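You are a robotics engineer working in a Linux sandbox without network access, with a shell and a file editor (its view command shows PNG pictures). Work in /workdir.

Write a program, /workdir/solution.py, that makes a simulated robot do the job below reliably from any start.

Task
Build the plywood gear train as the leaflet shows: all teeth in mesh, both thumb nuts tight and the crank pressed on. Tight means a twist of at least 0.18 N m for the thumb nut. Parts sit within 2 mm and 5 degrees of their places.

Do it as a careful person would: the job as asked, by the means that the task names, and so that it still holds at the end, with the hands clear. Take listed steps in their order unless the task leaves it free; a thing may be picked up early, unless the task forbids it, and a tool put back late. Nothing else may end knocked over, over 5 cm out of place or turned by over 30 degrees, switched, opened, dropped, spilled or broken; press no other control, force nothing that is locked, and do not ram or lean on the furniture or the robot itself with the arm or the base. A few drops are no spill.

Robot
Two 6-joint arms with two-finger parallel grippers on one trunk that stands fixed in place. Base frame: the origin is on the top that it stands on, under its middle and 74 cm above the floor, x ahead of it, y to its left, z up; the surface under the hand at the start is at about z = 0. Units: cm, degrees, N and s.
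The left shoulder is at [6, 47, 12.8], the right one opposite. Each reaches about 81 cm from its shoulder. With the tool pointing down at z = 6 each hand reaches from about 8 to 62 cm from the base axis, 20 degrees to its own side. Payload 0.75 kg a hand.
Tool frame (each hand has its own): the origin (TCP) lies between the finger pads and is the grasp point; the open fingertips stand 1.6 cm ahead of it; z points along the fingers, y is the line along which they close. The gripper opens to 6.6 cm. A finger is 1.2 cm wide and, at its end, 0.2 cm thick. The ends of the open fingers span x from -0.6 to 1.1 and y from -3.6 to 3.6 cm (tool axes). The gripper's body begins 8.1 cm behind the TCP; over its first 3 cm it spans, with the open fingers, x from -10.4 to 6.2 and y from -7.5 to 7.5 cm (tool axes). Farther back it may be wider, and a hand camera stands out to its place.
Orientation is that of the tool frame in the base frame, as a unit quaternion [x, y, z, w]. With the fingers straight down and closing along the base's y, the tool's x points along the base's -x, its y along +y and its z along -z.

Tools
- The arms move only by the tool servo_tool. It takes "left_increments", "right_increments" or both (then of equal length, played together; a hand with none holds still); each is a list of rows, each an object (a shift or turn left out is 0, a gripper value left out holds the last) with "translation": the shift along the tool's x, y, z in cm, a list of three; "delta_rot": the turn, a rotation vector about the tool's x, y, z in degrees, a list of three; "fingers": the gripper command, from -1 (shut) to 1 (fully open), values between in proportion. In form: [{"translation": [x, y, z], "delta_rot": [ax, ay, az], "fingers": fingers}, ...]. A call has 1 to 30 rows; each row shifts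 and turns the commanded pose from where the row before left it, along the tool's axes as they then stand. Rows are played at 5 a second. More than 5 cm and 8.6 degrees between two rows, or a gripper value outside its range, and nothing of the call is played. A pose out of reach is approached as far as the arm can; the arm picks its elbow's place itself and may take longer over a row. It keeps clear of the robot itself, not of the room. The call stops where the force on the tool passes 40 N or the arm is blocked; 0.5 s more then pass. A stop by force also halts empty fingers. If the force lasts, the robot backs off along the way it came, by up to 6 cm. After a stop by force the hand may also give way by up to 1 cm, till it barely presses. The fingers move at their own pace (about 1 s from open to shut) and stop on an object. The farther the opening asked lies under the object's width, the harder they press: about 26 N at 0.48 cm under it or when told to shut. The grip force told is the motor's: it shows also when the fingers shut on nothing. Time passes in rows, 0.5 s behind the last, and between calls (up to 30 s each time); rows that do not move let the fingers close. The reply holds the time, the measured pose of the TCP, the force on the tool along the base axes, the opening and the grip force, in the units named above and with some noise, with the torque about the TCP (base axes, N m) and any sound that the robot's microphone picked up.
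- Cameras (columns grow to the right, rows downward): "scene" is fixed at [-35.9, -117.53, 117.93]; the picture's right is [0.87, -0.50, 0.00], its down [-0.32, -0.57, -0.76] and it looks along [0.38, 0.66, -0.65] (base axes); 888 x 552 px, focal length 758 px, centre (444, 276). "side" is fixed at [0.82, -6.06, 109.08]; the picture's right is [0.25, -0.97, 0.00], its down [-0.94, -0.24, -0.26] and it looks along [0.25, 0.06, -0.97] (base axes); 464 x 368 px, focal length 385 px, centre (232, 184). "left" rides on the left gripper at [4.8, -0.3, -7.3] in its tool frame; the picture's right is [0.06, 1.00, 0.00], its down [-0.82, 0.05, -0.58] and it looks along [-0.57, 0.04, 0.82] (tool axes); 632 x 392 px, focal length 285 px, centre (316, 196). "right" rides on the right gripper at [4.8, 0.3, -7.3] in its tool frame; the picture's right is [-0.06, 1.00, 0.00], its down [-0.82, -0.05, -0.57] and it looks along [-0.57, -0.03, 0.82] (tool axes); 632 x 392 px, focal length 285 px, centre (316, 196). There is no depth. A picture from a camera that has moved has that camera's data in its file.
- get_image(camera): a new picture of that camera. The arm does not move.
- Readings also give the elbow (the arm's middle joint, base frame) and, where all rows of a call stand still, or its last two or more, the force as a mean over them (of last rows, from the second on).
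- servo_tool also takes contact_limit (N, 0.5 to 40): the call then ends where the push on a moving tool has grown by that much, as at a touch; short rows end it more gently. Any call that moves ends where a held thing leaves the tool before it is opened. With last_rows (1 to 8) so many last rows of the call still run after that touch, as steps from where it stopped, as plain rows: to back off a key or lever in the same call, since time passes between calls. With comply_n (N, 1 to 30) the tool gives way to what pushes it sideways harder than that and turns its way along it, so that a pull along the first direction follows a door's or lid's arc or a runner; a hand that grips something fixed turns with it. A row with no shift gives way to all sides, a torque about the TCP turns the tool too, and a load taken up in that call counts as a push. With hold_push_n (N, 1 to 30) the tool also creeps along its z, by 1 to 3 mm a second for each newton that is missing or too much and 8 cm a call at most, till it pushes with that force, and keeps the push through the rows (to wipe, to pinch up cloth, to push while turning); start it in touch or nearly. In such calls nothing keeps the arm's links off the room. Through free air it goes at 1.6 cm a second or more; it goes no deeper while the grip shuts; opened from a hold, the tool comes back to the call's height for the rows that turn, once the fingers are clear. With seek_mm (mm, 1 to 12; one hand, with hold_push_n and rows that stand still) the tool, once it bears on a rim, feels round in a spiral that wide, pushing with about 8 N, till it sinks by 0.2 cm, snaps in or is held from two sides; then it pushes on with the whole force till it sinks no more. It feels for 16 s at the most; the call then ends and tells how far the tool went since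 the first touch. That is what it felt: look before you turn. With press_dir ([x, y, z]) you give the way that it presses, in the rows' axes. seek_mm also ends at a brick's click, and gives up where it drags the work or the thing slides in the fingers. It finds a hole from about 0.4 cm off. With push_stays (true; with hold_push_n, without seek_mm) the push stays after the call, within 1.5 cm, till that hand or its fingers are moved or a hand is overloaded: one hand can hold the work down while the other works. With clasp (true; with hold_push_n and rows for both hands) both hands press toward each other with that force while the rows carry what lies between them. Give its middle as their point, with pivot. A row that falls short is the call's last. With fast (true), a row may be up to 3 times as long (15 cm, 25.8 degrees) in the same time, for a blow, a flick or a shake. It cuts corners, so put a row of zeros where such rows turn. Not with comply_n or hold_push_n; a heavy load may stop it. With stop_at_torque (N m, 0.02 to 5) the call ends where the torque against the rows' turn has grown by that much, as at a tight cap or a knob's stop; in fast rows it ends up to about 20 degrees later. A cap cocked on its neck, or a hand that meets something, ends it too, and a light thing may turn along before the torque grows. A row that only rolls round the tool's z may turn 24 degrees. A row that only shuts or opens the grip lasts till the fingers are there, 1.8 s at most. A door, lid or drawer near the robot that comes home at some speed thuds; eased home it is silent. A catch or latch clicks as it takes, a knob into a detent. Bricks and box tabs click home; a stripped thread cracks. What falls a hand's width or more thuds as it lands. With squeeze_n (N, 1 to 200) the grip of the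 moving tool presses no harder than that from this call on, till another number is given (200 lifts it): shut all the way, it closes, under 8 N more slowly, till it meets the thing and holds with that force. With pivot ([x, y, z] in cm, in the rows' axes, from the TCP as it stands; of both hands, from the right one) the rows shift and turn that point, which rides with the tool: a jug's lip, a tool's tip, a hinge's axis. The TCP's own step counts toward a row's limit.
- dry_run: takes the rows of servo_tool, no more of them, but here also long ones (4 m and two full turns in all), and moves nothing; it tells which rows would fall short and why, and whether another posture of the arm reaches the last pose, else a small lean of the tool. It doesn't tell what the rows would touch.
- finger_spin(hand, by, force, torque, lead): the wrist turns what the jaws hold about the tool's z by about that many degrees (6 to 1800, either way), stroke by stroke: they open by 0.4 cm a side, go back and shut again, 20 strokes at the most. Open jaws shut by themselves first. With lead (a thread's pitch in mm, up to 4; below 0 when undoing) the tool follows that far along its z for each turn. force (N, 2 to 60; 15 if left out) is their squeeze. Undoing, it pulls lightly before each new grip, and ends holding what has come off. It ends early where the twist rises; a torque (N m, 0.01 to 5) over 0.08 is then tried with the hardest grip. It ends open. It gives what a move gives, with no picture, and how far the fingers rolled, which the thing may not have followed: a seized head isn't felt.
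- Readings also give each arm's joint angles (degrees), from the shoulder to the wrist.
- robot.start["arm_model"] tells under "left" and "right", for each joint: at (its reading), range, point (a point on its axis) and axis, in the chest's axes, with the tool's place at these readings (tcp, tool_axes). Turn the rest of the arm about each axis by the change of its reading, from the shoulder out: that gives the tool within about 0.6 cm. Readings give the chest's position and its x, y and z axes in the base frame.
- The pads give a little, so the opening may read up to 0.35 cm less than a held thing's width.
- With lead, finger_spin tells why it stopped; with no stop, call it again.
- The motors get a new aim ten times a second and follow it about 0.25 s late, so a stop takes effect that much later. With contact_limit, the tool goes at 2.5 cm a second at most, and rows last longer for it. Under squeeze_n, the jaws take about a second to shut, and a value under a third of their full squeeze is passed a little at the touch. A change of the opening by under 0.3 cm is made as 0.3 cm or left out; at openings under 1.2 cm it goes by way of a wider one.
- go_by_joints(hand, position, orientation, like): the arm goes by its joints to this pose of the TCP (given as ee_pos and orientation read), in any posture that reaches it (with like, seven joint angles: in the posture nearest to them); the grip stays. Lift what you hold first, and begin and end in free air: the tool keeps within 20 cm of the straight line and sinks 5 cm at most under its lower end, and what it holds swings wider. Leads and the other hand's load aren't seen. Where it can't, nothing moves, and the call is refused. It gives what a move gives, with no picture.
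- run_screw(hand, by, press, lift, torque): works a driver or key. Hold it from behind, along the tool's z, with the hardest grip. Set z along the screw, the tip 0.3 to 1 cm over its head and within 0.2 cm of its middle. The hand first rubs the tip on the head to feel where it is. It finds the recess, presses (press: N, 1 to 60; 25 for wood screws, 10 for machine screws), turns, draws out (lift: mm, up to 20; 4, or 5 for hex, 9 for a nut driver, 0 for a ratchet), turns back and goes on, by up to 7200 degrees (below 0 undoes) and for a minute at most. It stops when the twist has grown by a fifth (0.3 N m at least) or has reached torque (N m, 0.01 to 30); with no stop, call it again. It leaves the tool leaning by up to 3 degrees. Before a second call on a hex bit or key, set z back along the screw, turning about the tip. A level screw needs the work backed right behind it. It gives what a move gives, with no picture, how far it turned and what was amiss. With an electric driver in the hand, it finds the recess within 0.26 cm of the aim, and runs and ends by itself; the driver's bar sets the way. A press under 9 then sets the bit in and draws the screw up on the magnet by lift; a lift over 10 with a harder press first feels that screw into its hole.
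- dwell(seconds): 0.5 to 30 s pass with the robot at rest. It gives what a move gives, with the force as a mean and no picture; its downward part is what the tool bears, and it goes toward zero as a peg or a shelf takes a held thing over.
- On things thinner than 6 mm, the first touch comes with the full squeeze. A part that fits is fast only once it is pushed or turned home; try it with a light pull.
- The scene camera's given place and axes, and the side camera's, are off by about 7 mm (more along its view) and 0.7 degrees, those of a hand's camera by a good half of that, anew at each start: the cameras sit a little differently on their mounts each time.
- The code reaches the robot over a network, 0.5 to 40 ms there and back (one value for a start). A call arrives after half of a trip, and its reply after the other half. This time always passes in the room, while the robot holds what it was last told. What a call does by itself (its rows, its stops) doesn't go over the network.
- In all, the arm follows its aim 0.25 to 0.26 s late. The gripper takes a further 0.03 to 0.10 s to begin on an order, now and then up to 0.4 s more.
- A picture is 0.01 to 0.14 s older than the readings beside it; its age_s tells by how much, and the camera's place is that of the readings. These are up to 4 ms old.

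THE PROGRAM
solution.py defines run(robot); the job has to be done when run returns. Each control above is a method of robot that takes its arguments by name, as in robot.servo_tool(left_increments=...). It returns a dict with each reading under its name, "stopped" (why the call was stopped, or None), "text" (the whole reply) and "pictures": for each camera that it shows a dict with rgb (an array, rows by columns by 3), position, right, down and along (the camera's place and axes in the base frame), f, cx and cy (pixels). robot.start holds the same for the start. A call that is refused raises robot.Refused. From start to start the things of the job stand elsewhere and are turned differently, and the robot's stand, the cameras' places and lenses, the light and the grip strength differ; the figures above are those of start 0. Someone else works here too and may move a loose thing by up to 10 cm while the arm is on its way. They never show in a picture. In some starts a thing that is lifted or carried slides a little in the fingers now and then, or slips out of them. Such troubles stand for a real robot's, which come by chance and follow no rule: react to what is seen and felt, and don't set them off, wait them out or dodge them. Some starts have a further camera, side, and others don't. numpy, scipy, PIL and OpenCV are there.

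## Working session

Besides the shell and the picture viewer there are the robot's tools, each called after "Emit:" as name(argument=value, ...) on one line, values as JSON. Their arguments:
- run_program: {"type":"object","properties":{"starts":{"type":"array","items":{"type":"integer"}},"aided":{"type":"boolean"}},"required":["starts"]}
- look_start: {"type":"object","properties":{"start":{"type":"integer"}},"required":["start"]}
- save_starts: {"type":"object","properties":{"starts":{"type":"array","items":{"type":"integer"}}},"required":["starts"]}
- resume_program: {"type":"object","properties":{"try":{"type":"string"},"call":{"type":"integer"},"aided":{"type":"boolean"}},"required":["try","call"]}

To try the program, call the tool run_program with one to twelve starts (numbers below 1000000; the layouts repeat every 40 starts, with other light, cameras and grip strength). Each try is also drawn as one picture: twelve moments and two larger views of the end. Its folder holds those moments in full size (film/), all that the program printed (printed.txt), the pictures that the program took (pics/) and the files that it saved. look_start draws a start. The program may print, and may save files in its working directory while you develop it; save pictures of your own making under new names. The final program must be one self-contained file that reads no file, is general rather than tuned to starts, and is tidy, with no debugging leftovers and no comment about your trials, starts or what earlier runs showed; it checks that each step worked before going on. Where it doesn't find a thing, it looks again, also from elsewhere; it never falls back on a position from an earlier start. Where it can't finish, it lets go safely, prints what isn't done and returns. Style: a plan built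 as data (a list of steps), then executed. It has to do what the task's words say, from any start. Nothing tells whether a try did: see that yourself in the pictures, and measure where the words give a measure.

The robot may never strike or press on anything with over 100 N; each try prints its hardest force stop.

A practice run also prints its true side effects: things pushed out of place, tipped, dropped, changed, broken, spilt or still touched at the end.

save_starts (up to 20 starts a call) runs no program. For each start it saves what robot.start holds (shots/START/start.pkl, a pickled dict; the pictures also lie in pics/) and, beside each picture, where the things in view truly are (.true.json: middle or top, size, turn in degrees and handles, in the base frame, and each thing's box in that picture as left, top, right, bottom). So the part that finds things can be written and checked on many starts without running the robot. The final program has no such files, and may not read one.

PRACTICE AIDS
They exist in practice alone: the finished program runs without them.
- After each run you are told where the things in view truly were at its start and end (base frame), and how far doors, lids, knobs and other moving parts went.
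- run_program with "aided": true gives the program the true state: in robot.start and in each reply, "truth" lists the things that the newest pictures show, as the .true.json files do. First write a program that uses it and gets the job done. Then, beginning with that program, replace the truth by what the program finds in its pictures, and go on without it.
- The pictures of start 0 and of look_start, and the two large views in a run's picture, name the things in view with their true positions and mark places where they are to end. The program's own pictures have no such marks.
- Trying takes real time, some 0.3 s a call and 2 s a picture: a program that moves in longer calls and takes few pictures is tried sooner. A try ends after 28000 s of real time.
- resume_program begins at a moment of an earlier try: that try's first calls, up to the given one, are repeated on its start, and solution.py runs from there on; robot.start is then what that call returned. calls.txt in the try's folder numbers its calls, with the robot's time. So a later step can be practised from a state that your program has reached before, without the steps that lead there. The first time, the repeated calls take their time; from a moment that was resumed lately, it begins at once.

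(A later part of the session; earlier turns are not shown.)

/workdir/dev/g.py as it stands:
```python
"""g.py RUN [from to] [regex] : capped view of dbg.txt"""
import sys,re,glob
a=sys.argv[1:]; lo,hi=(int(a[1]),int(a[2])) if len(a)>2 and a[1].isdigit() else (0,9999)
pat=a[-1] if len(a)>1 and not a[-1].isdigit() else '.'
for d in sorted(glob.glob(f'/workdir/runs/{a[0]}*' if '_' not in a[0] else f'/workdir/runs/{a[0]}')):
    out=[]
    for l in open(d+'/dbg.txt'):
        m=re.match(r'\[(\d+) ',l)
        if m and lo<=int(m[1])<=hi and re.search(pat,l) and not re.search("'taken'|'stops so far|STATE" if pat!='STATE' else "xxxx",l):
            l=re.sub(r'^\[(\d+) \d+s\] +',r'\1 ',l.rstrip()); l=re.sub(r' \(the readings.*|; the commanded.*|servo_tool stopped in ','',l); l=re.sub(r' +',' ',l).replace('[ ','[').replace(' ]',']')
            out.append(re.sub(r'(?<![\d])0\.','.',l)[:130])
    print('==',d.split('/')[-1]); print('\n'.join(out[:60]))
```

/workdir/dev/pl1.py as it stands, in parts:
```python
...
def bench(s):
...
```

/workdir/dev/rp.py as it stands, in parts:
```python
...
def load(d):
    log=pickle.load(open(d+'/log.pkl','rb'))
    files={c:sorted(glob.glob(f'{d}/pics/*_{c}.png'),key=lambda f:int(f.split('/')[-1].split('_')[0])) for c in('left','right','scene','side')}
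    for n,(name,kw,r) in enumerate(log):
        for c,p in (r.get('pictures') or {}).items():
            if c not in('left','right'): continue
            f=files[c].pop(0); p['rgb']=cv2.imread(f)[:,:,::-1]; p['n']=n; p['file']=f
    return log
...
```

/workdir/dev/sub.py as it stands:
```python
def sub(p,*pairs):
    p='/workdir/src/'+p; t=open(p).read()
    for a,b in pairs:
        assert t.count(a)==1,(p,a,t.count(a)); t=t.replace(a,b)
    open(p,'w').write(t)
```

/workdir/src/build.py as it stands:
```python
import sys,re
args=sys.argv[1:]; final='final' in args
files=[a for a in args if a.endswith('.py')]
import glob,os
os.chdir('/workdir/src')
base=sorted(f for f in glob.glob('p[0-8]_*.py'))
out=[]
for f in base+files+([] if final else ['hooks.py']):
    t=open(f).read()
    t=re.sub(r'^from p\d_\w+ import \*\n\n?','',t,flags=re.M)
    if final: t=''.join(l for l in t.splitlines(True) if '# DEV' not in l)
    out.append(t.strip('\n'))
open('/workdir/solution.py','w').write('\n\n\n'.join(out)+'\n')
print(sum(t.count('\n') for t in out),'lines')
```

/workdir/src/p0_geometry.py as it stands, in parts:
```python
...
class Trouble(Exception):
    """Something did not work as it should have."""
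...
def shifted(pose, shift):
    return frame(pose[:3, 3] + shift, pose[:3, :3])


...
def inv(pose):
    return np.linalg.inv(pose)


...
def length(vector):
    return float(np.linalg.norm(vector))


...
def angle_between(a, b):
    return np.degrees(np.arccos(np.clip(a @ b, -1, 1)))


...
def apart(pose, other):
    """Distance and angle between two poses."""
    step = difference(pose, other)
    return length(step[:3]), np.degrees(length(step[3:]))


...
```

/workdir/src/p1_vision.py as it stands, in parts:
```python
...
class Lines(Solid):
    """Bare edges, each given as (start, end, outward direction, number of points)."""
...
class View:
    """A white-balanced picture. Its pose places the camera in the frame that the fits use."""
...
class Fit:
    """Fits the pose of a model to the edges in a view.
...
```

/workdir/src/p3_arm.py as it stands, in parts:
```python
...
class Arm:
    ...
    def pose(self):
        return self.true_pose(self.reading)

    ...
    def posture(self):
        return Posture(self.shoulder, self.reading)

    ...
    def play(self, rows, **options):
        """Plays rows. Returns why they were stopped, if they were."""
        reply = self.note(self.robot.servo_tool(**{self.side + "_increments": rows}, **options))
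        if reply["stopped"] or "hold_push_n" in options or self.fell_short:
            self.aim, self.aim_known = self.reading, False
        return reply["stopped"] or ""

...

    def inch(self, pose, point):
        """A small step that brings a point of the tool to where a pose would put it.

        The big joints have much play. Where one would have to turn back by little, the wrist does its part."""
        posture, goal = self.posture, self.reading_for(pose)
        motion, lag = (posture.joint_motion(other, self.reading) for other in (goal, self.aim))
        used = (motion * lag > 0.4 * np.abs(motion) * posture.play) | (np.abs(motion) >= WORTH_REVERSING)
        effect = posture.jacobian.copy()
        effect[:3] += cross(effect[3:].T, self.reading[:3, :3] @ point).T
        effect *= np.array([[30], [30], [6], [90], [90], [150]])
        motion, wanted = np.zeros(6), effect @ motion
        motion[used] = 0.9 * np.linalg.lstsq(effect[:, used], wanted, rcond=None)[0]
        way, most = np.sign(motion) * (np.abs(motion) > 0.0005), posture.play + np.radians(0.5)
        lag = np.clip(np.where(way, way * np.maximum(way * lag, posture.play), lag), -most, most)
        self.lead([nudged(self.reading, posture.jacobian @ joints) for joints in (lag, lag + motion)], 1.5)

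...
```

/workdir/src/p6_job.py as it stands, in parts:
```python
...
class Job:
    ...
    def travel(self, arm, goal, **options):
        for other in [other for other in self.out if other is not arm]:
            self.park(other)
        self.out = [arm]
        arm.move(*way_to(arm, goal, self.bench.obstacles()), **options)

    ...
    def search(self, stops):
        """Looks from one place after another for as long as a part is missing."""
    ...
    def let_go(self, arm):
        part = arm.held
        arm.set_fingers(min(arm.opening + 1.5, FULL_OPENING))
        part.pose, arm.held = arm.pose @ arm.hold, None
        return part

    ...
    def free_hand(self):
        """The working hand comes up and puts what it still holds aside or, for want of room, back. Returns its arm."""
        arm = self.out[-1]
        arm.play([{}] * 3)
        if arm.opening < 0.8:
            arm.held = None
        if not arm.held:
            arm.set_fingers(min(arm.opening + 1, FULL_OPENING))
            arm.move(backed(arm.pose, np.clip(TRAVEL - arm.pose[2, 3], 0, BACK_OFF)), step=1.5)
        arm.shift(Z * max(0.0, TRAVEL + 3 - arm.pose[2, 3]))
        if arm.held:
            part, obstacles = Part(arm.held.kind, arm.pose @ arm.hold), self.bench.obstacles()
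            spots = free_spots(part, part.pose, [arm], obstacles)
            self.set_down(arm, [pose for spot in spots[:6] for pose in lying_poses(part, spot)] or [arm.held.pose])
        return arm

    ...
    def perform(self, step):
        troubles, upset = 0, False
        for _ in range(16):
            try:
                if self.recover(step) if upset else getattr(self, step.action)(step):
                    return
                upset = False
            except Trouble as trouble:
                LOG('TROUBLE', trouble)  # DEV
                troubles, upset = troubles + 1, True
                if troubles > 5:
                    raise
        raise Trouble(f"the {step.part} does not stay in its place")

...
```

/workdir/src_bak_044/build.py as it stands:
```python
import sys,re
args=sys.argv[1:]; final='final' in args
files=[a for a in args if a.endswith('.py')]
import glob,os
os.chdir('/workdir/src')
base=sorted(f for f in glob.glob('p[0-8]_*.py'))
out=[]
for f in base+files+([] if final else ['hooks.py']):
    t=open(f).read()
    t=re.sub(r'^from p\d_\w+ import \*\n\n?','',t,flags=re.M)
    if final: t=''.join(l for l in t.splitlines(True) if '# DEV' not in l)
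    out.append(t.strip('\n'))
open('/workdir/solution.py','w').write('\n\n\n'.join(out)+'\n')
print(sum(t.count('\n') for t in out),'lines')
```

Emit:
run_program(starts=[168,201,202,203,204,205,206,209,210,211,212,213])

```text
start 168: the program ran to its end; ended at 726 s after 461 calls; force stops 0; side effects: none; picture: runs/044_start168/film.png
truly, at the start (base frame, cm): short spacer middle [13.0, 0.6, 0.6], turned 52.0 degrees; tall spacer middle [39.4, 19.8, 1.1], turned -117.0 degrees; black pillar middle [18.9, -32.0, 2.1], turned -133.0 degrees; black pillar middle [16.4, 5.6, 2.1], turned 81.0 degrees; blue gear middle [28.7, 29.6, 2.2], turned 33.0 degrees; yellow gear middle [9.5, 16.5, 0.9], turned 44.0 degrees; green gear middle [27.5, 43.9, 0.9], turned -134.0 degrees; red gear middle [34.9, -20.3, 0.9], turned -108.0 degrees; gear bridge middle [41.0, -0.7, 1.7], turned -95.0 degrees; thumb nut middle [22.4, -12.2, 0.7], turned 128.0 degrees; thumb nut middle [4.0, -31.6, 0.7], turned 52.0 degrees; orange crank middle [33.2, -10.6, 1.0], turned -70.0 degrees; leaflet middle [62.6, 21.8, 13.3], turned -101.0 degrees
truly, at the end (base frame, cm): short spacer middle [30.0, 9.5, 2.4], turned 29.0 degrees; tall spacer middle [30.0, 3.9, 2.9], turned -154.0 degrees; black pillar middle [30.0, -1.2, 3.9], turned -85.0 degrees; black pillar middle [30.0, 21.2, 3.9], turned 82.0 degrees; blue gear middle [24.1, 12.1, 4.0], turned 43.0 degrees; yellow gear middle [30.0, 15.5, 2.7], turned 48.0 degrees; green gear middle [30.0, 9.5, 3.8], turned -150.0 degrees; red gear middle [30.0, 3.9, 4.9], turned -88.0 degrees; gear bridge middle [30.0, 10.0, 6.2], turned -90.0 degrees; thumb nut middle [30.0, 21.2, 7.2], turned 151.0 degrees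; thumb nut middle [30.0, -1.2, 7.2], turned 60.0 degrees; orange crank middle [24.1, 10.9, 6.3], turned -91.0 degrees; leaflet middle [62.6, 21.8, 13.3], turned -101.0 degrees
0 troubles

start 201: the program ran to its end; ended at 799 s after 492 calls; force stops 0; side effects: none; picture: runs/044_start201/film.png
truly, at the start (base frame, cm): short spacer middle [20.9, 10.5, 0.6], turned 145.0 degrees; tall spacer middle [31.6, 35.8, 1.1], turned -173.0 degrees; black pillar middle [41.6, -38.2, 2.1], turned 44.0 degrees; black pillar middle [35.1, -38.2, 2.1], turned 46.0 degrees; blue gear middle [38.6, 32.8, 2.2], turned -124.0 degrees; yellow gear middle [45.4, 49.6, 0.9], turned 146.0 degrees; green gear middle [20.3, 33.6, 0.9], turned -23.0 degrees; red gear middle [28.7, -24.9, 0.9], turned 48.0 degrees; gear bridge middle [47.1, 11.7, 1.7], turned -67.0 degrees; thumb nut middle [37.3, -22.4, 0.7], turned 175.0 degrees; thumb nut middle [19.0, -42.2, 0.7], turned 152.0 degrees; orange crank middle [46.1, -6.6, 1.0], turned 116.0 degrees; bridge rest middle [47.1, 11.7, 0.7], turned -67.0 degrees; leaflet middle [65.7, -2.1, 13.3], turned -92.0 degrees
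truly, at the end (base frame, cm): short spacer middle [35.0, 4.5, 2.4], turned 132.0 degrees; tall spacer middle [35.0, -1.1, 2.9], turned 162.0 degrees; black pillar middle [35.0, -6.3, 3.8], turned 128.0 degrees; black pillar middle [35.0, 16.2, 3.9], turned 47.0 degrees; blue gear middle [29.1, 7.1, 4.0], turned -128.0 degrees; yellow gear middle [35.0, 10.5, 2.7], turned 132.0 degrees; green gear middle [35.0, 4.5, 3.8], turned -29.0 degrees; red gear middle [35.0, -1.1, 4.9], turned 67.0 degrees; gear bridge middle [35.0, 4.9, 6.2], turned -90.0 degrees; thumb nut middle [35.0, 16.2, 7.2], turned -155.0 degrees; thumb nut middle [35.0, -6.2, 7.1], turned 131.0 degrees; orange crank middle [29.1, 5.9, 6.3], turned -90.0 degrees
0 troubles

start 202: the program ran to its end; ended at 743 s after 475 calls; force stops 0; side effects: none; picture: runs/044_start202/film.png
truly, at the start (base frame, cm): short spacer middle [15.0, 23.2, 0.6], turned 61.0 degrees; tall spacer middle [43.5, 34.7, 1.1], turned -82.0 degrees; black pillar middle [24.1, -22.5, 2.1], turned -50.0 degrees; black pillar middle [15.8, -11.5, 2.1], turned -135.0 degrees; blue gear middle [15.1, 11.9, 2.2], turned -146.0 degrees; yellow gear middle [59.9, 20.7, 0.9], turned -77.0 degrees; green gear middle [28.4, 41.7, 0.9], turned 93.0 degrees; red gear middle [28.1, -44.8, 0.9], turned -82.0 degrees; gear bridge middle [46.1, 8.4, 1.7], turned -81.0 degrees; thumb nut middle [24.9, -17.9, 0.7], turned 101.0 degrees; thumb nut middle [32.8, -26.4, 0.7], turned -147.0 degrees; orange crank middle [50.6, -19.9, 1.0], turned -9.0 degrees; bridge rest middle [46.1, 8.4, 0.7], turned -81.0 degrees; leaflet middle [66.8, -8.4, 13.3], turned -89.0 degrees
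truly, at the end (base frame, cm): short spacer middle [35.0, -0.5, 2.4], turned 60.0 degrees; black pillar middle [35.0, -11.2, 3.9], turned 10.0 degrees; black pillar middle [35.0, 11.1, 3.9], turned -123.0 degrees; blue gear middle [29.1, 2.1, 4.0], turned -146.0 degrees; yellow gear middle [35.0, 5.5, 2.7], turned -144.0 degrees; green gear middle [35.0, -0.5, 3.8], turned 73.0 degrees; red gear middle [35.0, -6.1, 4.9], turned -50.0 degrees; gear bridge middle [35.0, 0.0, 6.2], turned -90.0 degrees; thumb nut middle [35.0, 11.2, 7.2], turned 123.0 degrees; thumb nut middle [35.0, -11.2, 7.2], turned -125.0 degrees; orange crank middle [29.1, 0.9, 6.3], turned -90.0 degrees
0 troubles

start 203: the program ran to its end; ended at 922 s after 564 calls; force stops 0; side effects: none; picture: runs/044_start203/film.png
truly, at the start (base frame, cm): short spacer middle [51.5, 18.3, 0.6], turned 33.0 degrees; tall spacer middle [12.1, 33.5, 1.1], turned 9.0 degrees; black pillar middle [46.1, -26.0, 2.1], turned -99.0 degrees; black pillar middle [39.6, -18.5, 2.1], turned -87.0 degrees; blue gear middle [18.3, 12.6, 2.2], turned -30.0 degrees; yellow gear middle [35.7, 20.6, 0.9], turned 138.0 degrees; green gear middle [21.1, 26.2, 0.9], turned -10.0 degrees; red gear middle [10.0, -27.6, 0.9], turned -17.0 degrees; gear bridge middle [47.0, -8.2, 1.7], turned -106.0 degrees; thumb nut middle [30.4, -18.6, 0.7], turned 77.0 degrees; thumb nut middle [12.9, -10.3, 0.7], turned -158.0 degrees; orange crank middle [22.8, -10.7, 1.0], turned 82.0 degrees; bridge rest middle [47.0, -8.2, 0.7], turned -106.0 degrees; leaflet middle [65.6, 5.8, 13.3], turned -90.0 degrees
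truly, at the end (base frame, cm): short spacer middle [35.0, -0.5, 2.4], turned 38.0 degrees; tall spacer middle [35.0, -6.1, 2.9], turned 56.0 degrees; black pillar middle [35.0, -11.2, 3.9], turned -26.0 degrees; black pillar middle [35.0, 11.2, 3.9], turned -83.0 degrees; blue gear middle [29.1, 2.1, 4.0], turned -42.0 degrees; yellow gear middle [35.0, 5.5, 2.7], turned 144.0 degrees; green gear middle [35.0, -0.5, 3.8], turned -17.0 degrees; red gear middle [35.0, -6.1, 4.9], turned -20.0 degrees; gear bridge middle [35.0, -0.1, 6.2], turned -90.0 degrees; thumb nut middle [35.0, -11.2, 7.2], turned 156.0 degrees; thumb nut middle [35.0, 11.2, 7.2], turned -115.0 degrees; orange crank middle [29.1, 1.0, 6.3], turned -90.0 degrees
4 troubles

start 204: the program ran to its end; ended at 735 s after 468 calls; force stops 0; side effects: none; picture: runs/044_start204/film.png
truly, at the start (base frame, cm): short spacer middle [14.7, 2.7, 0.6], turned 139.0 degrees; tall spacer middle [11.4, 18.1, 1.1], turned 50.0 degrees; black pillar middle [26.3, -8.9, 2.1], turned 82.0 degrees; black pillar middle [4.1, -27.5, 2.1], turned 56.0 degrees; blue gear middle [47.6, 28.6, 2.2], turned 51.0 degrees; yellow gear middle [38.4, 44.1, 0.9], turned 145.0 degrees; green gear middle [4.6, 26.7, 0.9], turned -104.0 degrees; red gear middle [44.1, -14.7, 0.9], turned 127.0 degrees; gear bridge middle [41.6, 5.5, 1.7], turned -94.0 degrees; thumb nut middle [22.9, -16.7, 0.7], turned -26.0 degrees; thumb nut middle [28.7, -35.3, 0.7], turned -142.0 degrees; orange crank middle [13.4, -3.5, 1.0], turned 158.0 degrees; bridge rest middle [41.6, 5.5, 0.7], turned -94.0 degrees; leaflet middle [65.0, 3.4, 13.3], turned -87.0 degrees
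truly, at the end (base frame, cm): black pillar middle [30.0, 21.1, 3.9], turned 95.0 degrees; black pillar middle [30.0, -1.2, 3.9], turned 43.0 degrees; blue gear middle [24.1, 12.1, 4.0], turned 53.0 degrees; yellow gear middle [30.0, 15.5, 2.7], turned 132.0 degrees; green gear middle [30.0, 9.5, 3.8], turned -102.0 degrees; red gear middle [30.0, 3.9, 4.9], turned 147.0 degrees; gear bridge middle [30.0, 10.0, 6.2], turned -90.0 degrees; thumb nut middle [30.0, 21.2, 7.2], turned 0.0 degrees; thumb nut middle [30.0, -1.2, 7.2], turned -103.0 degrees; orange crank middle [24.1, 10.9, 6.3], turned -90.0 degrees
1 troubles

start 205: the program ran to its end; ended at 750 s after 464 calls; force stops 0; side effects: none; picture: runs/044_start205/film.png
truly, at the start (base frame, cm): short spacer middle [46.6, 13.5, 0.6], turned -169.0 degrees; tall spacer middle [12.8, 30.4, 1.1], turned 173.0 degrees; black pillar middle [17.7, -30.1, 2.1], turned -162.0 degrees; black pillar middle [17.4, -19.5, 2.1], turned -112.0 degrees; blue gear middle [42.8, 24.4, 2.2], turned -4.0 degrees; yellow gear middle [14.3, 15.8, 0.9], turned -160.0 degrees; green gear middle [24.3, 28.8, 0.9], turned -116.0 degrees; red gear middle [11.8, -3.1, 0.9], turned 175.0 degrees; gear bridge middle [42.1, -12.0, 1.7], turned -112.0 degrees; thumb nut middle [36.0, -33.3, 0.7], turned 169.0 degrees; thumb nut middle [46.1, -27.6, 0.7], turned 173.0 degrees; orange crank middle [27.5, -26.4, 1.0], turned 153.0 degrees; bridge rest middle [42.1, -12.0, 0.7], turned -112.0 degrees; leaflet middle [62.2, -8.0, 13.3], turned -86.0 degrees
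truly, at the end (base frame, cm): short spacer middle [30.0, -0.5, 2.4], turned -169.0 degrees; tall spacer middle [30.0, -6.1, 2.9], turned -66.0 degrees; black pillar middle [30.0, -11.2, 3.9], turned -126.0 degrees; black pillar middle [30.0, 11.2, 3.9], turned -112.0 degrees; blue gear middle [24.1, 2.1, 4.0], turned 0.0 degrees; yellow gear middle [30.0, 5.5, 2.7], turned -156.0 degrees; green gear middle [30.0, -0.5, 3.8], turned -120.0 degrees; red gear middle [30.0, -6.1, 4.9], turned 176.0 degrees; gear bridge middle [30.0, 0.0, 6.2], turned -90.0 degrees; thumb nut middle [30.0, -11.2, 7.2], turned -116.0 degrees; thumb nut middle [30.0, 11.2, 7.2], turned 146.0 degrees; orange crank middle [24.1, 0.9, 6.3], turned -90.0 degrees; bridge rest middle [42.1, -12.0, 0.7], turned -112.0 degrees
0 troubles

start 206: the program ran to its end; ended at 739 s after 449 calls; force stops 0; side effects: none; picture: runs/044_start206/film.png
truly, at the start (base frame, cm): short spacer middle [34.8, 36.3, 0.6], turned 158.0 degrees; tall spacer middle [16.3, 7.4, 1.1], turned -163.0 degrees; black pillar middle [49.2, -14.2, 2.1], turned 46.0 degrees; black pillar middle [18.2, -40.4, 2.1], turned -100.0 degrees; blue gear middle [16.3, 34.5, 2.2], turned -133.0 degrees; yellow gear middle [32.0, 47.8, 0.9], turned 170.0 degrees; green gear middle [36.4, 27.2, 0.9], turned 6.0 degrees; red gear middle [27.3, -29.9, 0.9], turned -150.0 degrees; gear bridge middle [45.0, 7.0, 1.7], turned -96.0 degrees; thumb nut middle [44.5, -28.3, 0.7], turned 41.0 degrees; thumb nut middle [18.3, 2.7, 0.7], turned 74.0 degrees; orange crank middle [9.1, -10.7, 1.0], turned -105.0 degrees; bridge rest middle [45.0, 7.0, 0.7], turned -96.0 degrees; leaflet middle [68.6,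 8.2, 13.3], turned -96.0 degrees
truly, at the end (base frame, cm): short spacer middle [35.0, 4.5, 2.4], turned 146.0 degrees; tall spacer middle [35.0, -1.1, 2.9], turned -163.0 degrees; black pillar middle [35.0, 16.2, 3.9], turned 47.0 degrees; black pillar middle [35.0, -6.2, 3.9], turned 151.0 degrees; blue gear middle [29.1, 7.1, 4.0], turned -126.0 degrees; yellow gear middle [35.0, 10.5, 2.7], turned 168.0 degrees; green gear middle [35.0, 4.5, 3.8], turned -12.0 degrees; red gear middle [35.0, -1.1, 4.9], turned -123.0 degrees; gear bridge middle [35.0, 5.0, 6.2], turned -90.0 degrees; thumb nut middle [35.0, -6.2, 7.2], turned 148.0 degrees; thumb nut middle [35.0, 16.2, 7.2], turned 102.0 degrees; orange crank middle [29.1, 5.9, 6.3], turned -90.0 degrees
1 troubles

start 209: the program ran to its end; ended at 694 s after 446 calls; force stops 0; side effects: none; picture: runs/044_start209/film.png
truly, at the start (base frame, cm): short spacer middle [10.6, 0.7, 0.6], turned -27.0 degrees; tall spacer middle [13.1, 15.4, 1.1], turned -39.0 degrees; black pillar middle [6.0, -12.2, 2.1], turned 164.0 degrees; black pillar middle [32.9, -38.9, 2.1], turned 70.0 degrees; blue gear middle [22.5, 21.7, 2.2], turned -120.0 degrees; yellow gear middle [33.9, 18.7, 0.9], turned 174.0 degrees; green gear middle [39.7, 34.0, 0.9], turned -83.0 degrees; red gear middle [27.9, -26.6, 0.9], turned -6.0 degrees; gear bridge middle [38.7, -2.3, 1.7], turned -94.0 degrees; thumb nut middle [2.6, -19.1, 0.7], turned 4.0 degrees; thumb nut middle [10.3, -14.5, 0.7], turned -84.0 degrees; orange crank middle [38.0, -30.1, 1.0], turned -85.0 degrees; bridge rest middle [38.7, -2.3, 0.7], turned -94.0 degrees; leaflet middle [57.8, -4.4, 13.3], turned -85.0 degrees
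truly, at the end (base frame, cm): short spacer middle [25.0, -5.5, 2.4], turned -12.0 degrees; tall spacer middle [25.0, -11.1, 2.9], turned -52.0 degrees; black pillar middle [25.0, 6.2, 3.9], turned 168.0 degrees; black pillar middle [25.0, -16.2, 3.9], turned 119.0 degrees; blue gear middle [19.1, -2.9, 4.0], turned -124.0 degrees; yellow gear middle [25.0, 0.5, 2.7], turned -180.0 degrees; green gear middle [25.0, -5.5, 3.8], turned -90.0 degrees; red gear middle [25.0, -11.1, 4.9], turned 22.0 degrees; gear bridge middle [25.0, -5.0, 6.2], turned -90.0 degrees; thumb nut middle [25.0, -16.2, 7.2], turned 19.0 degrees; thumb nut middle [25.0, 6.2, 7.2], turned -84.0 degrees; orange crank middle [19.1, -4.0, 6.3], turned -90.0 degrees
0 troubles

start 210: the program ran to its end; ended at 744 s after 488 calls; force stops 0; side effects: none; picture: runs/044_start210/film.png
truly, at the start (base frame, cm): short spacer middle [25.5, 23.0, 0.6], turned 90.0 degrees; tall spacer middle [28.6, 16.9, 1.1], turned -103.0 degrees; black pillar middle [21.3, -14.0, 2.1], turned 1.0 degrees; black pillar middle [12.8, -9.6, 2.1], turned 146.0 degrees; blue gear middle [28.7, 40.1, 2.2], turned -73.0 degrees; yellow gear middle [35.4, 29.9, 0.9], turned 2.0 degrees; green gear middle [43.6, 18.2, 0.9], turned -3.0 degrees; red gear middle [26.9, -30.1, 0.9], turned -30.0 degrees; gear bridge middle [47.5, -10.4, 1.7], turned -82.0 degrees; thumb nut middle [38.5, -45.6, 0.7], turned 93.0 degrees; thumb nut middle [43.2, -37.8, 0.7], turned -165.0 degrees; orange crank middle [6.3, -22.6, 1.0], turned 161.0 degrees; bridge rest middle [47.5, -10.4, 0.7], turned -82.0 degrees; leaflet middle [67.3, 6.1, 13.3], turned -95.0 degrees
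truly, at the end (base frame, cm): short spacer middle [35.0, -5.5, 2.4], turned 78.0 degrees; tall spacer middle [35.0, -11.1, 2.9], turned -79.0 degrees; black pillar middle [34.9, -16.2, 3.9], turned 56.0 degrees; black pillar middle [35.0, 6.2, 3.9], turned 144.0 degrees; blue gear middle [29.1, -2.9, 4.0], turned 0.0 degrees; yellow gear middle [35.0, 0.5, 2.7], turned -48.0 degrees; green gear middle [35.0, -5.5, 3.8], turned -11.0 degrees; red gear middle [35.0, -11.1, 4.9], turned -4.0 degrees; gear bridge middle [35.0, -5.0, 6.2], turned -90.0 degrees; thumb nut middle [35.0, -16.2, 7.2], turned 129.0 degrees; thumb nut middle [35.0, 6.2, 7.2], turned -158.0 degrees; orange crank middle [29.1, -4.0, 6.3], turned -91.0 degrees
1 troubles

start 211: the program ran to its end; ended at 716 s after 455 calls; force stops 0; side effects: none; picture: runs/044_start211/film.png
truly, at the start (base frame, cm): short spacer middle [30.4, 33.6, 0.6], turned 136.0 degrees; tall spacer middle [46.1, 25.5, 1.1], turned 20.0 degrees; black pillar middle [51.9, -18.5, 2.1], turned -48.0 degrees; black pillar middle [39.3, -34.8, 2.1], turned -67.0 degrees; blue gear middle [21.5, 44.5, 2.2], turned 55.0 degrees; yellow gear middle [13.6, 17.5, 0.9], turned 170.0 degrees; green gear middle [41.3, 38.1, 0.9], turned 84.0 degrees; red gear middle [29.5, -22.4, 0.9], turned -93.0 degrees; gear bridge middle [43.7, -6.9, 1.7], turned -108.0 degrees; thumb nut middle [9.3, -2.4, 0.7], turned -145.0 degrees; thumb nut middle [15.2, -28.5, 0.7], turned -1.0 degrees; orange crank middle [30.1, -31.0, 1.0], turned 9.0 degrees; bridge rest middle [43.7, -6.9, 0.7], turned -108.0 degrees; leaflet middle [66.0, -5.0, 13.3], turned -89.0 degrees
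truly, at the end (base frame, cm): short spacer middle [35.0, 4.5, 2.4], turned 127.0 degrees; tall spacer middle [35.0, -1.1, 2.9], turned -3.0 degrees; black pillar middle [35.0, 16.1, 3.9], turned -33.0 degrees; black pillar middle [35.0, -6.2, 3.9], turned 5.0 degrees; blue gear middle [29.1, 7.1, 4.0], turned 52.0 degrees; yellow gear middle [35.0, 10.5, 2.7], turned 168.0 degrees; green gear middle [35.0, 4.5, 3.8], turned 61.0 degrees; red gear middle [35.0, -1.1, 4.9], turned -64.0 degrees; gear bridge middle [35.0, 5.0, 6.2], turned -90.0 degrees; thumb nut middle [35.0, 16.2, 7.2], turned -147.0 degrees; thumb nut middle [35.0, -6.2, 7.2], turned 17.0 degrees; orange crank middle [29.1, 6.0, 6.3], turned -90.0 degrees
0 troubles

start 212: the program ran to its end; ended at 855 s after 533 calls; force stops 0; side effects: none; picture: runs/044_start212/film.png
truly, at the start (base frame, cm): short spacer middle [52.5, 6.0, 0.6], turned 145.0 degrees; tall spacer middle [20.2, 3.6, 1.1], turned 34.0 degrees; black pillar middle [9.6, -28.1, 2.1], turned 38.0 degrees; black pillar middle [47.4, -33.8, 2.1], turned -95.0 degrees; blue gear middle [32.2, 39.0, 2.2], turned -170.0 degrees; yellow gear middle [17.8, 18.9, 0.9], turned 152.0 degrees; green gear middle [37.9, 23.2, 0.9], turned -157.0 degrees; red gear middle [34.6, -30.9, 0.9], turned 138.0 degrees; gear bridge middle [45.2, 3.2, 1.7], turned -90.0 degrees; thumb nut middle [34.8, -44.3, 0.7], turned 112.0 degrees; thumb nut middle [13.2, -7.7, 0.7], turned 106.0 degrees; orange crank middle [17.8, -28.4, 1.0], turned -34.0 degrees; bridge rest middle [45.2, 3.2, 0.7], turned -90.0 degrees; leaflet middle [66.4, -6.0, 13.3], turned -89.0 degrees
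truly, at the end (base frame, cm): short spacer middle [35.0, -5.5, 2.4], turned 117.0 degrees; tall spacer middle [35.0, -11.1, 2.9], turned 59.0 degrees; black pillar middle [35.0, 6.2, 3.9], turned 86.0 degrees; black pillar middle [35.0, -16.3, 3.9], turned -36.0 degrees; blue gear middle [29.1, -2.9, 4.0], turned 180.0 degrees; yellow gear middle [35.0, 0.5, 2.7], turned 132.0 degrees; green gear middle [35.0, -5.5, 3.8], turned -157.0 degrees; red gear middle [35.0, -11.1, 4.9], turned 177.0 degrees; gear bridge middle [35.0, -5.1, 6.2], turned -90.0 degrees; thumb nut middle [35.0, -16.2, 7.2], turned 114.0 degrees; thumb nut middle [35.0, 6.2, 7.2], turned 122.0 degrees; orange crank middle [29.1, -4.1, 6.3], turned -91.0 degrees
1 troubles

start 213: the program ran to its end; ended at 753 s after 488 calls; force stops 0; side effects: none; picture: runs/044_start213/film.png
truly, at the start (base frame, cm): short spacer middle [6.8, 24.9, 0.6], turned -26.0 degrees; tall spacer middle [43.8, 19.5, 1.1], turned 60.0 degrees; black pillar middle [34.3, -33.5, 2.1], turned -52.0 degrees; black pillar middle [37.8, -45.8, 2.1], turned -26.0 degrees; blue gear middle [18.6, 26.6, 2.2], turned 54.0 degrees; yellow gear middle [31.9, 20.4, 0.9], turned 70.0 degrees; green gear middle [31.1, 35.9, 0.9], turned 148.0 degrees; red gear middle [49.0, -30.3, 0.9], turned -113.0 degrees; gear bridge middle [50.2, -7.2, 1.7], turned -75.0 degrees; thumb nut middle [26.1, -44.7, 0.7], turned 85.0 degrees; thumb nut middle [14.0, -26.6, 0.7], turned -87.0 degrees; orange crank middle [22.1, -23.7, 1.0], turned 48.0 degrees; bridge rest middle [50.2, -7.2, 0.7], turned -75.0 degrees; leaflet middle [70.1, -4.9, 13.3], turned -88.0 degrees
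truly, at the end (base frame, cm): short spacer middle [35.0, -5.5, 2.4], turned -2.0 degrees; tall spacer middle [35.0, -11.1, 2.9], turned 76.0 degrees; black pillar middle [35.0, 6.2, 3.9], turned -29.0 degrees; black pillar middle [35.0, -16.2, 3.9], turned 46.0 degrees; blue gear middle [29.1, -2.9, 4.0], turned 53.0 degrees; yellow gear middle [35.0, 0.5, 2.7], turned 24.0 degrees; green gear middle [35.0, -5.5, 3.8], turned 133.0 degrees; red gear middle [35.0, -11.1, 4.9], turned -83.0 degrees; gear bridge middle [34.9, -5.0, 6.2], turned -90.0 degrees; thumb nut middle [35.0, -16.2, 7.2], turned 128.0 degrees; thumb nut middle [35.0, 6.2, 7.2], turned -71.0 degrees; orange crank middle [29.1, -4.0, 6.3], turned -90.0 degrees
0 troubles
```

```bash
cd /workdir; python dev/g.py 044 'TROUBLE|REACH|REFUSED|RETRY|left the tool|limit' | cut -c1-160 | head -60; for d in runs/044_*; do echo -n "$d "; grep -o "twisted [0-9.]*" $d/dbg.txt | tr '\n' ' '; grep -o "press [0-9]* " $d/dbg.txt | tr '\n' ' '; grep -o "END cpu.*" $d/dbg.txt; done
```

```text
== 044_start168

== 044_start201
39 RETRY mount the short spacer on the middle axle
== 044_start202
68 RETRY mount the tall spacer on the right axle
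== 044_start203
249 RETRY mount the bridge on the studs
258 RETRY mount the bridge on the studs
296 STOPPED row 6 (left hand): the held thing left the tool
296 TROUBLE the left arm was stopped: stopped in row 6 (left hand): the held thing left the tool
304 TROUBLE the thumb nut is no longer where it was
312 TROUBLE the thumb nut is no longer where it was
415 TROUBLE the thumb nut is no longer where it was
== 044_start204
70 TROUBLE the yellow gear is no longer where it was
== 044_start205

== 044_start206
26 TROUBLE the short spacer is no longer where it was
== 044_start209
66 RETRY mount the tall spacer on the right axle
== 044_start210
116 RETRY mount the blue gear on the front axle
255 STOPPED row 6 (right hand): the held thing left the tool
255 TROUBLE the right arm was stopped: stopped in row 6 (right hand): the held thing left the tool
== 044_start211

== 044_start212
222 RETRY mount the bridge on the studs
325 STOPPED row 6 (right hand): the held thing left the tool
325 TROUBLE the right arm was stopped: stopped in row 6 (right hand): the held thing left the tool
== 044_start213
40 RETRY mount the short spacer on the middle axle
457 RETRY mount the crank on the shaft
runs/044_start168 twisted 0.25 twisted 0.28 press 15  press 22  END cpu 86
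runs/044_start201 twisted 0.29 twisted 0.3 press 15  END cpu 96
runs/044_start202 twisted 0.24 twisted 0.33 press 15  END cpu 72
runs/044_start203 twisted 0.24 twisted 0.26 press 15  press 22  END cpu 147
runs/044_start204 twisted 0.28 twisted 0.25 press 15  END cpu 69
runs/044_start205 twisted 0.29 twisted 0.34 press 15  press 22  press 30  END cpu 94
runs/044_start206 twisted 0.35 twisted 0.37 press 15  END cpu 92
runs/044_start209 twisted 0.39 twisted 0.38 press 15  press 22  END cpu 66
runs/044_start210 twisted 0.32 twisted 0.31 press 15  END cpu 80
runs/044_start211 twisted 0.29 twisted 0.28 press 15  press 22  END cpu 74
runs/044_start212 twisted 0.33 twisted 0.28 press 15  press 22  END cpu 133
runs/044_start213 twisted 0.3 twisted 0.31 press 15  press 22  END cpu 83
```

```bash
cd /workdir/dev; python g.py 044_start203 285 420 'TROUBLE|transfer|refit|closed|search|HEARD' | cut -c1-170; python g.py 044_start212 315 360 'TROUBLE|transfer|refit|closed|search|HEARD' | cut -c1-170;  python g.py 044_start210 245 275 'TROUBLE|transfer|refit|closed|search|HEARD' | cut -c1-170
```

```text
== 044_start203
285 transfer thumb nut 1 [20. .1 .] left 0 2.75 .6 True
288 refit 1 90 .94 [.09 -.05 .06 .18 -.13 5.48] [20.08 .03 .06]
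290 refit 1 95 .99 [.04 -.01 -.05 -.31 -.02 -5.76] [20.12 .02 .01]
294 closed 2.68 2.75
296 TROUBLE the left arm was stopped: stopped in row 6 (left hand): the held thing left the tool
302 transfer thumb nut 0 [23.8 10.5 3.4] left 40 2.75 5.3 False
304 refit 0 52 .43 [.71 .62 .03 -10.56 52.12 1.64] [24.56 11.15 3.47]
304 TROUBLE the thumb nut is no longer where it was
310 transfer thumb nut 0 [28.5 -2.6 3.1] left -12 2.75 11.9 False
312 refit 0 49 .42 [-.03 -.08 .55 -5.64 10.8 1.99] [28.47 -2.69 3.63]
312 TROUBLE the thumb nut is no longer where it was
318 transfer thumb nut 1 [10.3 -4.7 .1] right -12 2.75 2.2 False
321 refit 1 88 1.0 [-.08 -.15 -.05 -.23 -.86 1.93] [10.23 -4.88 .04]
323 refit 1 85 .92 [-.09 .04 .02 -.04 -.04 -.21] [10.14 -4.84 .06]
326 closed 2.68 2.75
332 transfer thumb nut 1 [13.9 .1 .] left 0 2.75 .7 True
335 refit 1 91 .95 [.12 -.02 .01 .01 -.27 .92] [13.99 .03 .01]
337 refit 1 96 1.0 [.01 .03 .01 .1 .19 -.89] [14. .06 .02]
340 closed 2.68 2.75
412 transfer thumb nut 1 [30.6 -18.7 -.1] right 0 2.75 .6 True
415 refit 1 0 .0 [. . . . . .] [30.58 -18.72 -.08]
415 TROUBLE the thumb nut is no longer where it was
== 044_start212
316 transfer thumb nut 1 [34.8 -44.2 -.1] right 0 2.75 .2 True
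319 refit 1 94 .98 [.04 -.09 .1 -.04 -.3 7.54] [34.81 -44.28 .01]
321 refit 1 95 .99 [.01 -.02 .02 -.32 .31 .4] [34.82 -44.29 .03]
323 closed 2.65 2.75
325 TROUBLE the right arm was stopped: stopped in row 6 (right hand): the held thing left the tool
331 transfer thumb nut -1 [37.7 -58. 1.2] right 40 2.75 8.9 False
333 refit -1 127 .97 [-.05 -.05 .18 -.09 -.23 -5.51] [37.68 -58.02 1.38]
335 refit -1 120 .98 [-.02 -. . .11 .18 -8.31] [37.65 -58.03 1.38]
338 closed 2.67 2.75
345 transfer thumb nut 0 [34.8 -30.2 1.4] right 0 2.75 2.9 False
347 refit 0 105 .92 [.28 .24 .03 5.21 3.2 -.06] [35.12 -29.92 1.38]
349 refit 0 99 .99 [.02 -.01 .05 4.25 2.04 .47] [35.14 -29.93 1.43]
352 closed 2.67 2.75
358 transfer thumb nut 0 [43.8 -32.9 1.4] right -30 2.75 7.3 False
== 044_start210
248 transfer thumb nut 1 [43. -37.7 .] right 0 2.75 .4 False
250 refit 1 91 .95 [.1 -.12 -.13 .22 -.2 -2.63] [43.11 -37.83 -.12]
252 refit 1 96 1.0 [.01 -.03 .03 -.46 .45 .35] [43.12 -37.86 -.09]
253 closed 2.69 2.75
255 TROUBLE the right arm was stopped: stopped in row 6 (right hand): the held thing left the tool
261 transfer thumb nut 1 [41.6 -37.1 -.1] right 0 2.75 .3 False
263 refit 1 91 .95 [-.02 -.07 .07 -.14 -.25 -8.1] [41.61 -37.16 -.06]
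265 refit 1 95 .99 [.01 -.06 . -.19 .71 .03] [41.62 -37.22 -.06]
268 closed 2.65 2.75
274 transfer thumb nut 1 [20.2 -.2 .] left 0 2.75 .6 True
```

```bash
cd /workdir/dev; cat > sl.py <<'E'
import pickle,glob,re,sys,numpy as np
for d in sorted(glob.glob('/workdir/runs/0[234]*')):
    try: lines=open(d+'/dbg.txt').read().splitlines()
    except: continue
    if not any('STOPPED' in l and 'left the tool' in l for l in lines): continue
    log=pickle.load(open(d+'/log.pkl','rb')); last='';k=0
    for l in lines:
        m=re.match(r'\[(\d+) (\d+)s\] +(\w+) (.*)',l)
        if not m: continue
        if m[3]=='transfer': last=m[4]
        if m[3]=='closed': t0=int(m[2]); k+=1; w=m[4]
        if m[3]=='STOPPED' and 'left the tool' in l:
            n=int(m[1]); side='left' if 'left_increments' in log[n][1] else 'right'
            print(d[-12:],n,'grip',k,last[:28],re.search(r'row \d+',l)[0],'dt',int(m[2])-t0,log[n][2][side+'_ee_pos'][2],'F',log[n-1][2][side+'_grip_force'],w,log[n-1][2][side+'_width'])
E
python sl.py
```

```text
/027_start23 263 grip 10 mount the bridge on the stud row 5 dt 2 11.2 F 32.7 2.27 2.4 2.27
/027_start23 342 grip 13 mount the thumb nut on the l row 5 dt 3 11.35 F 33.1 2.69 2.75 2.69
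s/028_start9 276 grip 13 bridge 1 [41.9 -2.3  0.3] ri row 5 dt 3 10.77 F 28.0 2.3 2.4 2.3
/029_start10 467 grip 23 crank 0 [  4.  -32.7   1. ]  row 12 dt 5 10.71 F 30.5 4.52 4.7 4.52
/030_start29 123 grip 5 green gear 1 [50.3 33.9 -0.1 row 15 dt 5 11.75 F 32.8 4.35 4.55 4.35
/030_start34 429 grip 13 thumb nut 1 [  2.4 -32.   -0 row 5 dt 3 11.27 F 33.5 2.66 2.75 2.66
/031_start34 142 grip 5 green gear 1 [43.7 27.5 -0.1 row 7 dt 4 11.29 F 32.9 4.37 4.55 4.37
/031_start49 313 grip 11 thumb nut 1 [10.6 -5.8  0. ] row 9 dt 76 9.68 F 32.9 2.68 2.75 2.68
043_start151 290 grip 11 thumb nut 1 [ 32.9 -33.4  -0 row 18 dt 6 3.74 F 33.1 2.64 2.75 2.64
044_start203 296 grip 13 thumb nut 1 [20.   0.1  0. ] row 6 dt 3 11.14 F 24.9 2.68 2.75 2.68
044_start210 255 grip 11 thumb nut 1 [ 43.  -37.7   0 row 6 dt 3 11.43 F 30.3 2.69 2.75 2.69
044_start212 325 grip 11 thumb nut 1 [ 34.8 -44.2  -0 row 6 dt 4 11.05 F 33.2 2.65 2.75 2.65
```

```bash
cd /workdir; cat runs/0[34]*/dbg.txt | grep -o "TROUBLE the .* is no longer" | sort | uniq -c; cat runs/0[34]*/dbg.txt | grep -o "HEARD.*" | cut -c1-110 | sed 's/[0-9.]\+/N/g' | sort | uniq -c | sort -rn | head -12; cat runs/0[34][0-9]_*/dbg.txt | grep TROUBLE | grep -v "no longer" | sed 's/.*TROUBLE//; s/[0-9]\+/N/g' | sort | uniq -c | sort -rn | head -20
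```

```text
      1 TROUBLE the blue gear is no longer
      1 TROUBLE the crank is no longer
      4 TROUBLE the green gear is no longer
      3 TROUBLE the red gear is no longer
      4 TROUBLE the short spacer is no longer
      3 TROUBLE the tall spacer is no longer
      4 TROUBLE the thumb nut is no longer
      4 TROUBLE the yellow gear is no longer
     54 HEARD {'heard': 'snap'}
      6  the yellow gear was not found
      6  no way was found to bring the crank
      5  the green gear was not found
      5  no way was found to bring the short spacer
      4  the right arm was stopped: stopped in row N (right hand): the held thing left the tool; the commanded pose is now the measured one
      4  no way was found to bring the thumb nut
      3  the left arm was stopped: stopped in row N (left hand): the held thing left the tool; the commanded pose is now the measured one
      1  the right arm was stopped: stopped in row N (right hand): the force on the tool passed its limit at N N (the readings are from after the stop); the commanded pose is now the measured one
      1  the right arm cannot get where it is to go
      1  the bridge does not go onto the studs
```

```bash
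cd /workdir/dev; python - <<'E'
from sub import sub
sub('p3_arm.py',
('''    def inch(self, pose, point):
''','''    def touch_down(self):
        """Sinks till the hand or its load meets something."""
        self.play([{"translation": (-0.5 * self.pose[2, :3]).tolist()}] * 30, contact_limit=10)

    def inch(self, pose, point):
'''))
sub('p6_job.py',
('''                if arm.held:
                    self.let_go(arm)
''','''                if arm.held:
                    arm.touch_down()
                    self.let_go(arm)
'''),
('for _ in range(16):\n            try:','for _ in range(22):\n            try:'),
('if troubles > 5:','if troubles > 7:'))
E
cd ..; python src/build.py final; awk 'length>120{print FILENAME": "FNR": "length}' solution.py; python -m pyflakes solution.py 2>&1 | head; python -m pycodestyle --max-line-length=120 solution.py 2>&1 | head; grep -n "DEV\|LOG\|DEBUG\|debug" solution.py
python - <<'E'
import ast,re,collections
src=open('/workdir/solution.py').read(); t=ast.parse(src)
defs=set()
for n in ast.walk(t):
    if isinstance(n,(ast.FunctionDef,ast.ClassDef)): defs.add(n.name)
    if isinstance(n,ast.Name) and isinstance(n.ctx,ast.Store): defs.add(n.id)
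    if isinstance(n,ast.Attribute) and isinstance(n.ctx,ast.Store): defs.add(n.attr)
    if isinstance(n,ast.alias): defs.add(n.asname or n.name)
used={n.id for n in ast.walk(t) if isinstance(n,ast.Name) and isinstance(n.ctx,ast.Load)}|{n.attr for n in ast.walk(t) if isinstance(n,ast.Attribute) and isinstance(n.ctx,ast.Load)}
print(sorted(defs-used))
for f in ast.walk(t):
    if isinstance(f,ast.FunctionDef):
        st={n.id for n in ast.walk(f) if isinstance(n,ast.Name) and isinstance(n.ctx,ast.Store)}|{a.arg for a in f.args.args}
        ld={n.id for n in ast.walk(f) if isinstance(n,ast.Name) and isinstance(n.ctx,ast.Load)}
        if st-ld-{'_','self'}: print(f.name,st-ld-{'_','self'})
E
```

```text
1883 lines
solution.py: 1004: 123
solution.py: 1300: 121
solution.py: 1678: 124
python3.13: No module named pyflakes
python3.13: No module named pycodestyle
['_', '__init__', '__str__', 'press', 'run', 'tighten']
edges {'eye'}
```

```bash
cd /workdir; for n in 1004 1300 1678; do sed -n "$((n-2)),$((n+2))p" solution.py; echo; done; cat src/x_drop.py | head -30
```

```text
            lines = [(start, end, np.multiply(out, (1, side, 1)), count) for *ends, out, count in FINGER_EDGES
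                     for (start, end), side in zip(on_fingers(ends, shot.opening), (1, -1))]
            fits.append(Fit(View(shot.picture, self.white, self.mount), [([Lines(lines, "black")], inv(at_camera), False)],
                            at_camera, [0.5, 0.5, 0.5, 0.25, 0.25, 0.25], (40, 22, 10, 4, 3)))
        best = max(fit.support for fit in fits)

            costs[k] = ((posture.roll / 110) ** 2 + (posture.twist / 50) ** 2 + angle_between(tool[:3, 2], -Z) / 20
                        + max(0, posture.span - 52) / 5 + apart(tool, arm.reading)[1] / 150
                        + sum(3 * np.exp(-length(np.divide(apart(tool, other), (3, 40))) ** 2) for other in arm.shunned))
    chosen = np.flatnonzero(np.isfinite(costs))
    if len(chosen):


    def thread(self, arm, step, feel):
        """Tries to get the held part onto the tip of its peg, with feel also by feeling round. Returns whether it is on."""
        tip = PEGS[step.peg][2]
        entered = tip - (0.3 if step.threaded else 0.5)

PLAN[:] = [PLAN[k] for k in (0, 1, 2, 3, 4, 5, 6, 9, 13)]
PLAN[7] = replace(PLAN[7], peg='right stud')
_take, _perform, _todo = Job.take, Job.perform, [0]
def _perform2(self, step):
    _todo[0] = 1
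    try: _perform(self, step)
    except Trouble as t:
        LOG('GAVE UP', step, t); print('gave up', step, t)
        self.free_hand(); self.bench.mounted.append(Part(KINDS[step.part], self.goals(step)[0]))
def _take2(self, transfer):
    ok = _take(self, transfer)
    if ok and _todo[0]:
        _todo[0] = 0; arm = transfer.arm; rng = np.random.default_rng(int(abs(arm.reading[0, 3]) * 1000))
        flat = 'gear' in transfer.part.kind.name
        for _ in range(50):
            lean = rng.uniform(-30, 30) if flat else rng.choice([-1, 1]) * rng.uniform(15, 40)
            T = shifted(arm.pose, np.r_[rng.normal(0, 0.7, 2), rng.uniform(4, 8)]) @ frame(axes=turn(Y, lean))
            if np.isfinite(cheapest(arm, [T], 4, self.bench.obstacles())[0]): break
        else: T = shifted(arm.pose, 5 * Z)
        arm.move(shifted(arm.pose, 3 * Z), T); LOG('DROP', transfer.part.kind.name, round(lean), T[:3, 3])
        arm.set_fingers(arm.opening + 1); arm.set_fingers(0)
        raise Trouble('dropped')
    return ok
Job.take, Job.perform = _take2, _perform2
```

```bash
cd /workdir/dev; python - <<'E'
from sub import sub
sub('p3_arm.py',
('''            fits.append(Fit(View(shot.picture, self.white, self.mount), [([Lines(lines, "black")], inv(at_camera), False)],
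                            at_camera, [0.5, 0.5, 0.5, 0.25, 0.25, 0.25], (40, 22, 10, 4, 3)))
''','''            view, model = View(shot.picture, self.white, self.mount), [([Lines(lines, "black")], inv(at_camera), False)]
            fits.append(Fit(view, model, at_camera, [0.5, 0.5, 0.5, 0.25, 0.25, 0.25], (40, 22, 10, 4, 3)))
'''))
sub('p5_ways.py',
('''            costs[k] = ((posture.roll / 110) ** 2 + (posture.twist / 50) ** 2 + angle_between(tool[:3, 2], -Z) / 20
                        + max(0, posture.span - 52) / 5 + apart(tool, arm.reading)[1] / 150
                        + sum(3 * np.exp(-length(np.divide(apart(tool, other), (3, 40))) ** 2) for other in arm.shunned))
''','''            failures = sum(np.exp(-length(np.divide(apart(tool, other), (3, 40))) ** 2) for other in arm.shunned)
            costs[k] = ((posture.roll / 110) ** 2 + (posture.twist / 50) ** 2 + angle_between(tool[:3, 2], -Z) / 20
                        + max(0, posture.span - 52) / 5 + apart(tool, arm.reading)[1] / 150 + 3 * failures)
'''))
sub('p6_job.py',
('''"""Tries to get the held part onto the tip of its peg, with feel also by feeling round. Returns whether it is on."""''',
'''"""Tries to get the held part onto its peg's tip, with feel also by feeling round. Returns whether it is on."""'''))
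E
cat > ../src/x_quit.py <<'E'
def _place(self, arm, step):
    self.travel(arm, shifted(arm.pose, 8 * Z)); raise RuntimeError('test')
Job.place = _place
_sd = Job.set_down
def _set_down(self, arm, goals):
    if arm.side == 'left' and self.bench.plate[1, 3] > 0: raise Trouble('no')
    _sd(self, arm, goals)
Job.set_down = _set_down
E
cd ..; python src/build.py x_quit.py
```

```text
1986 lines
```

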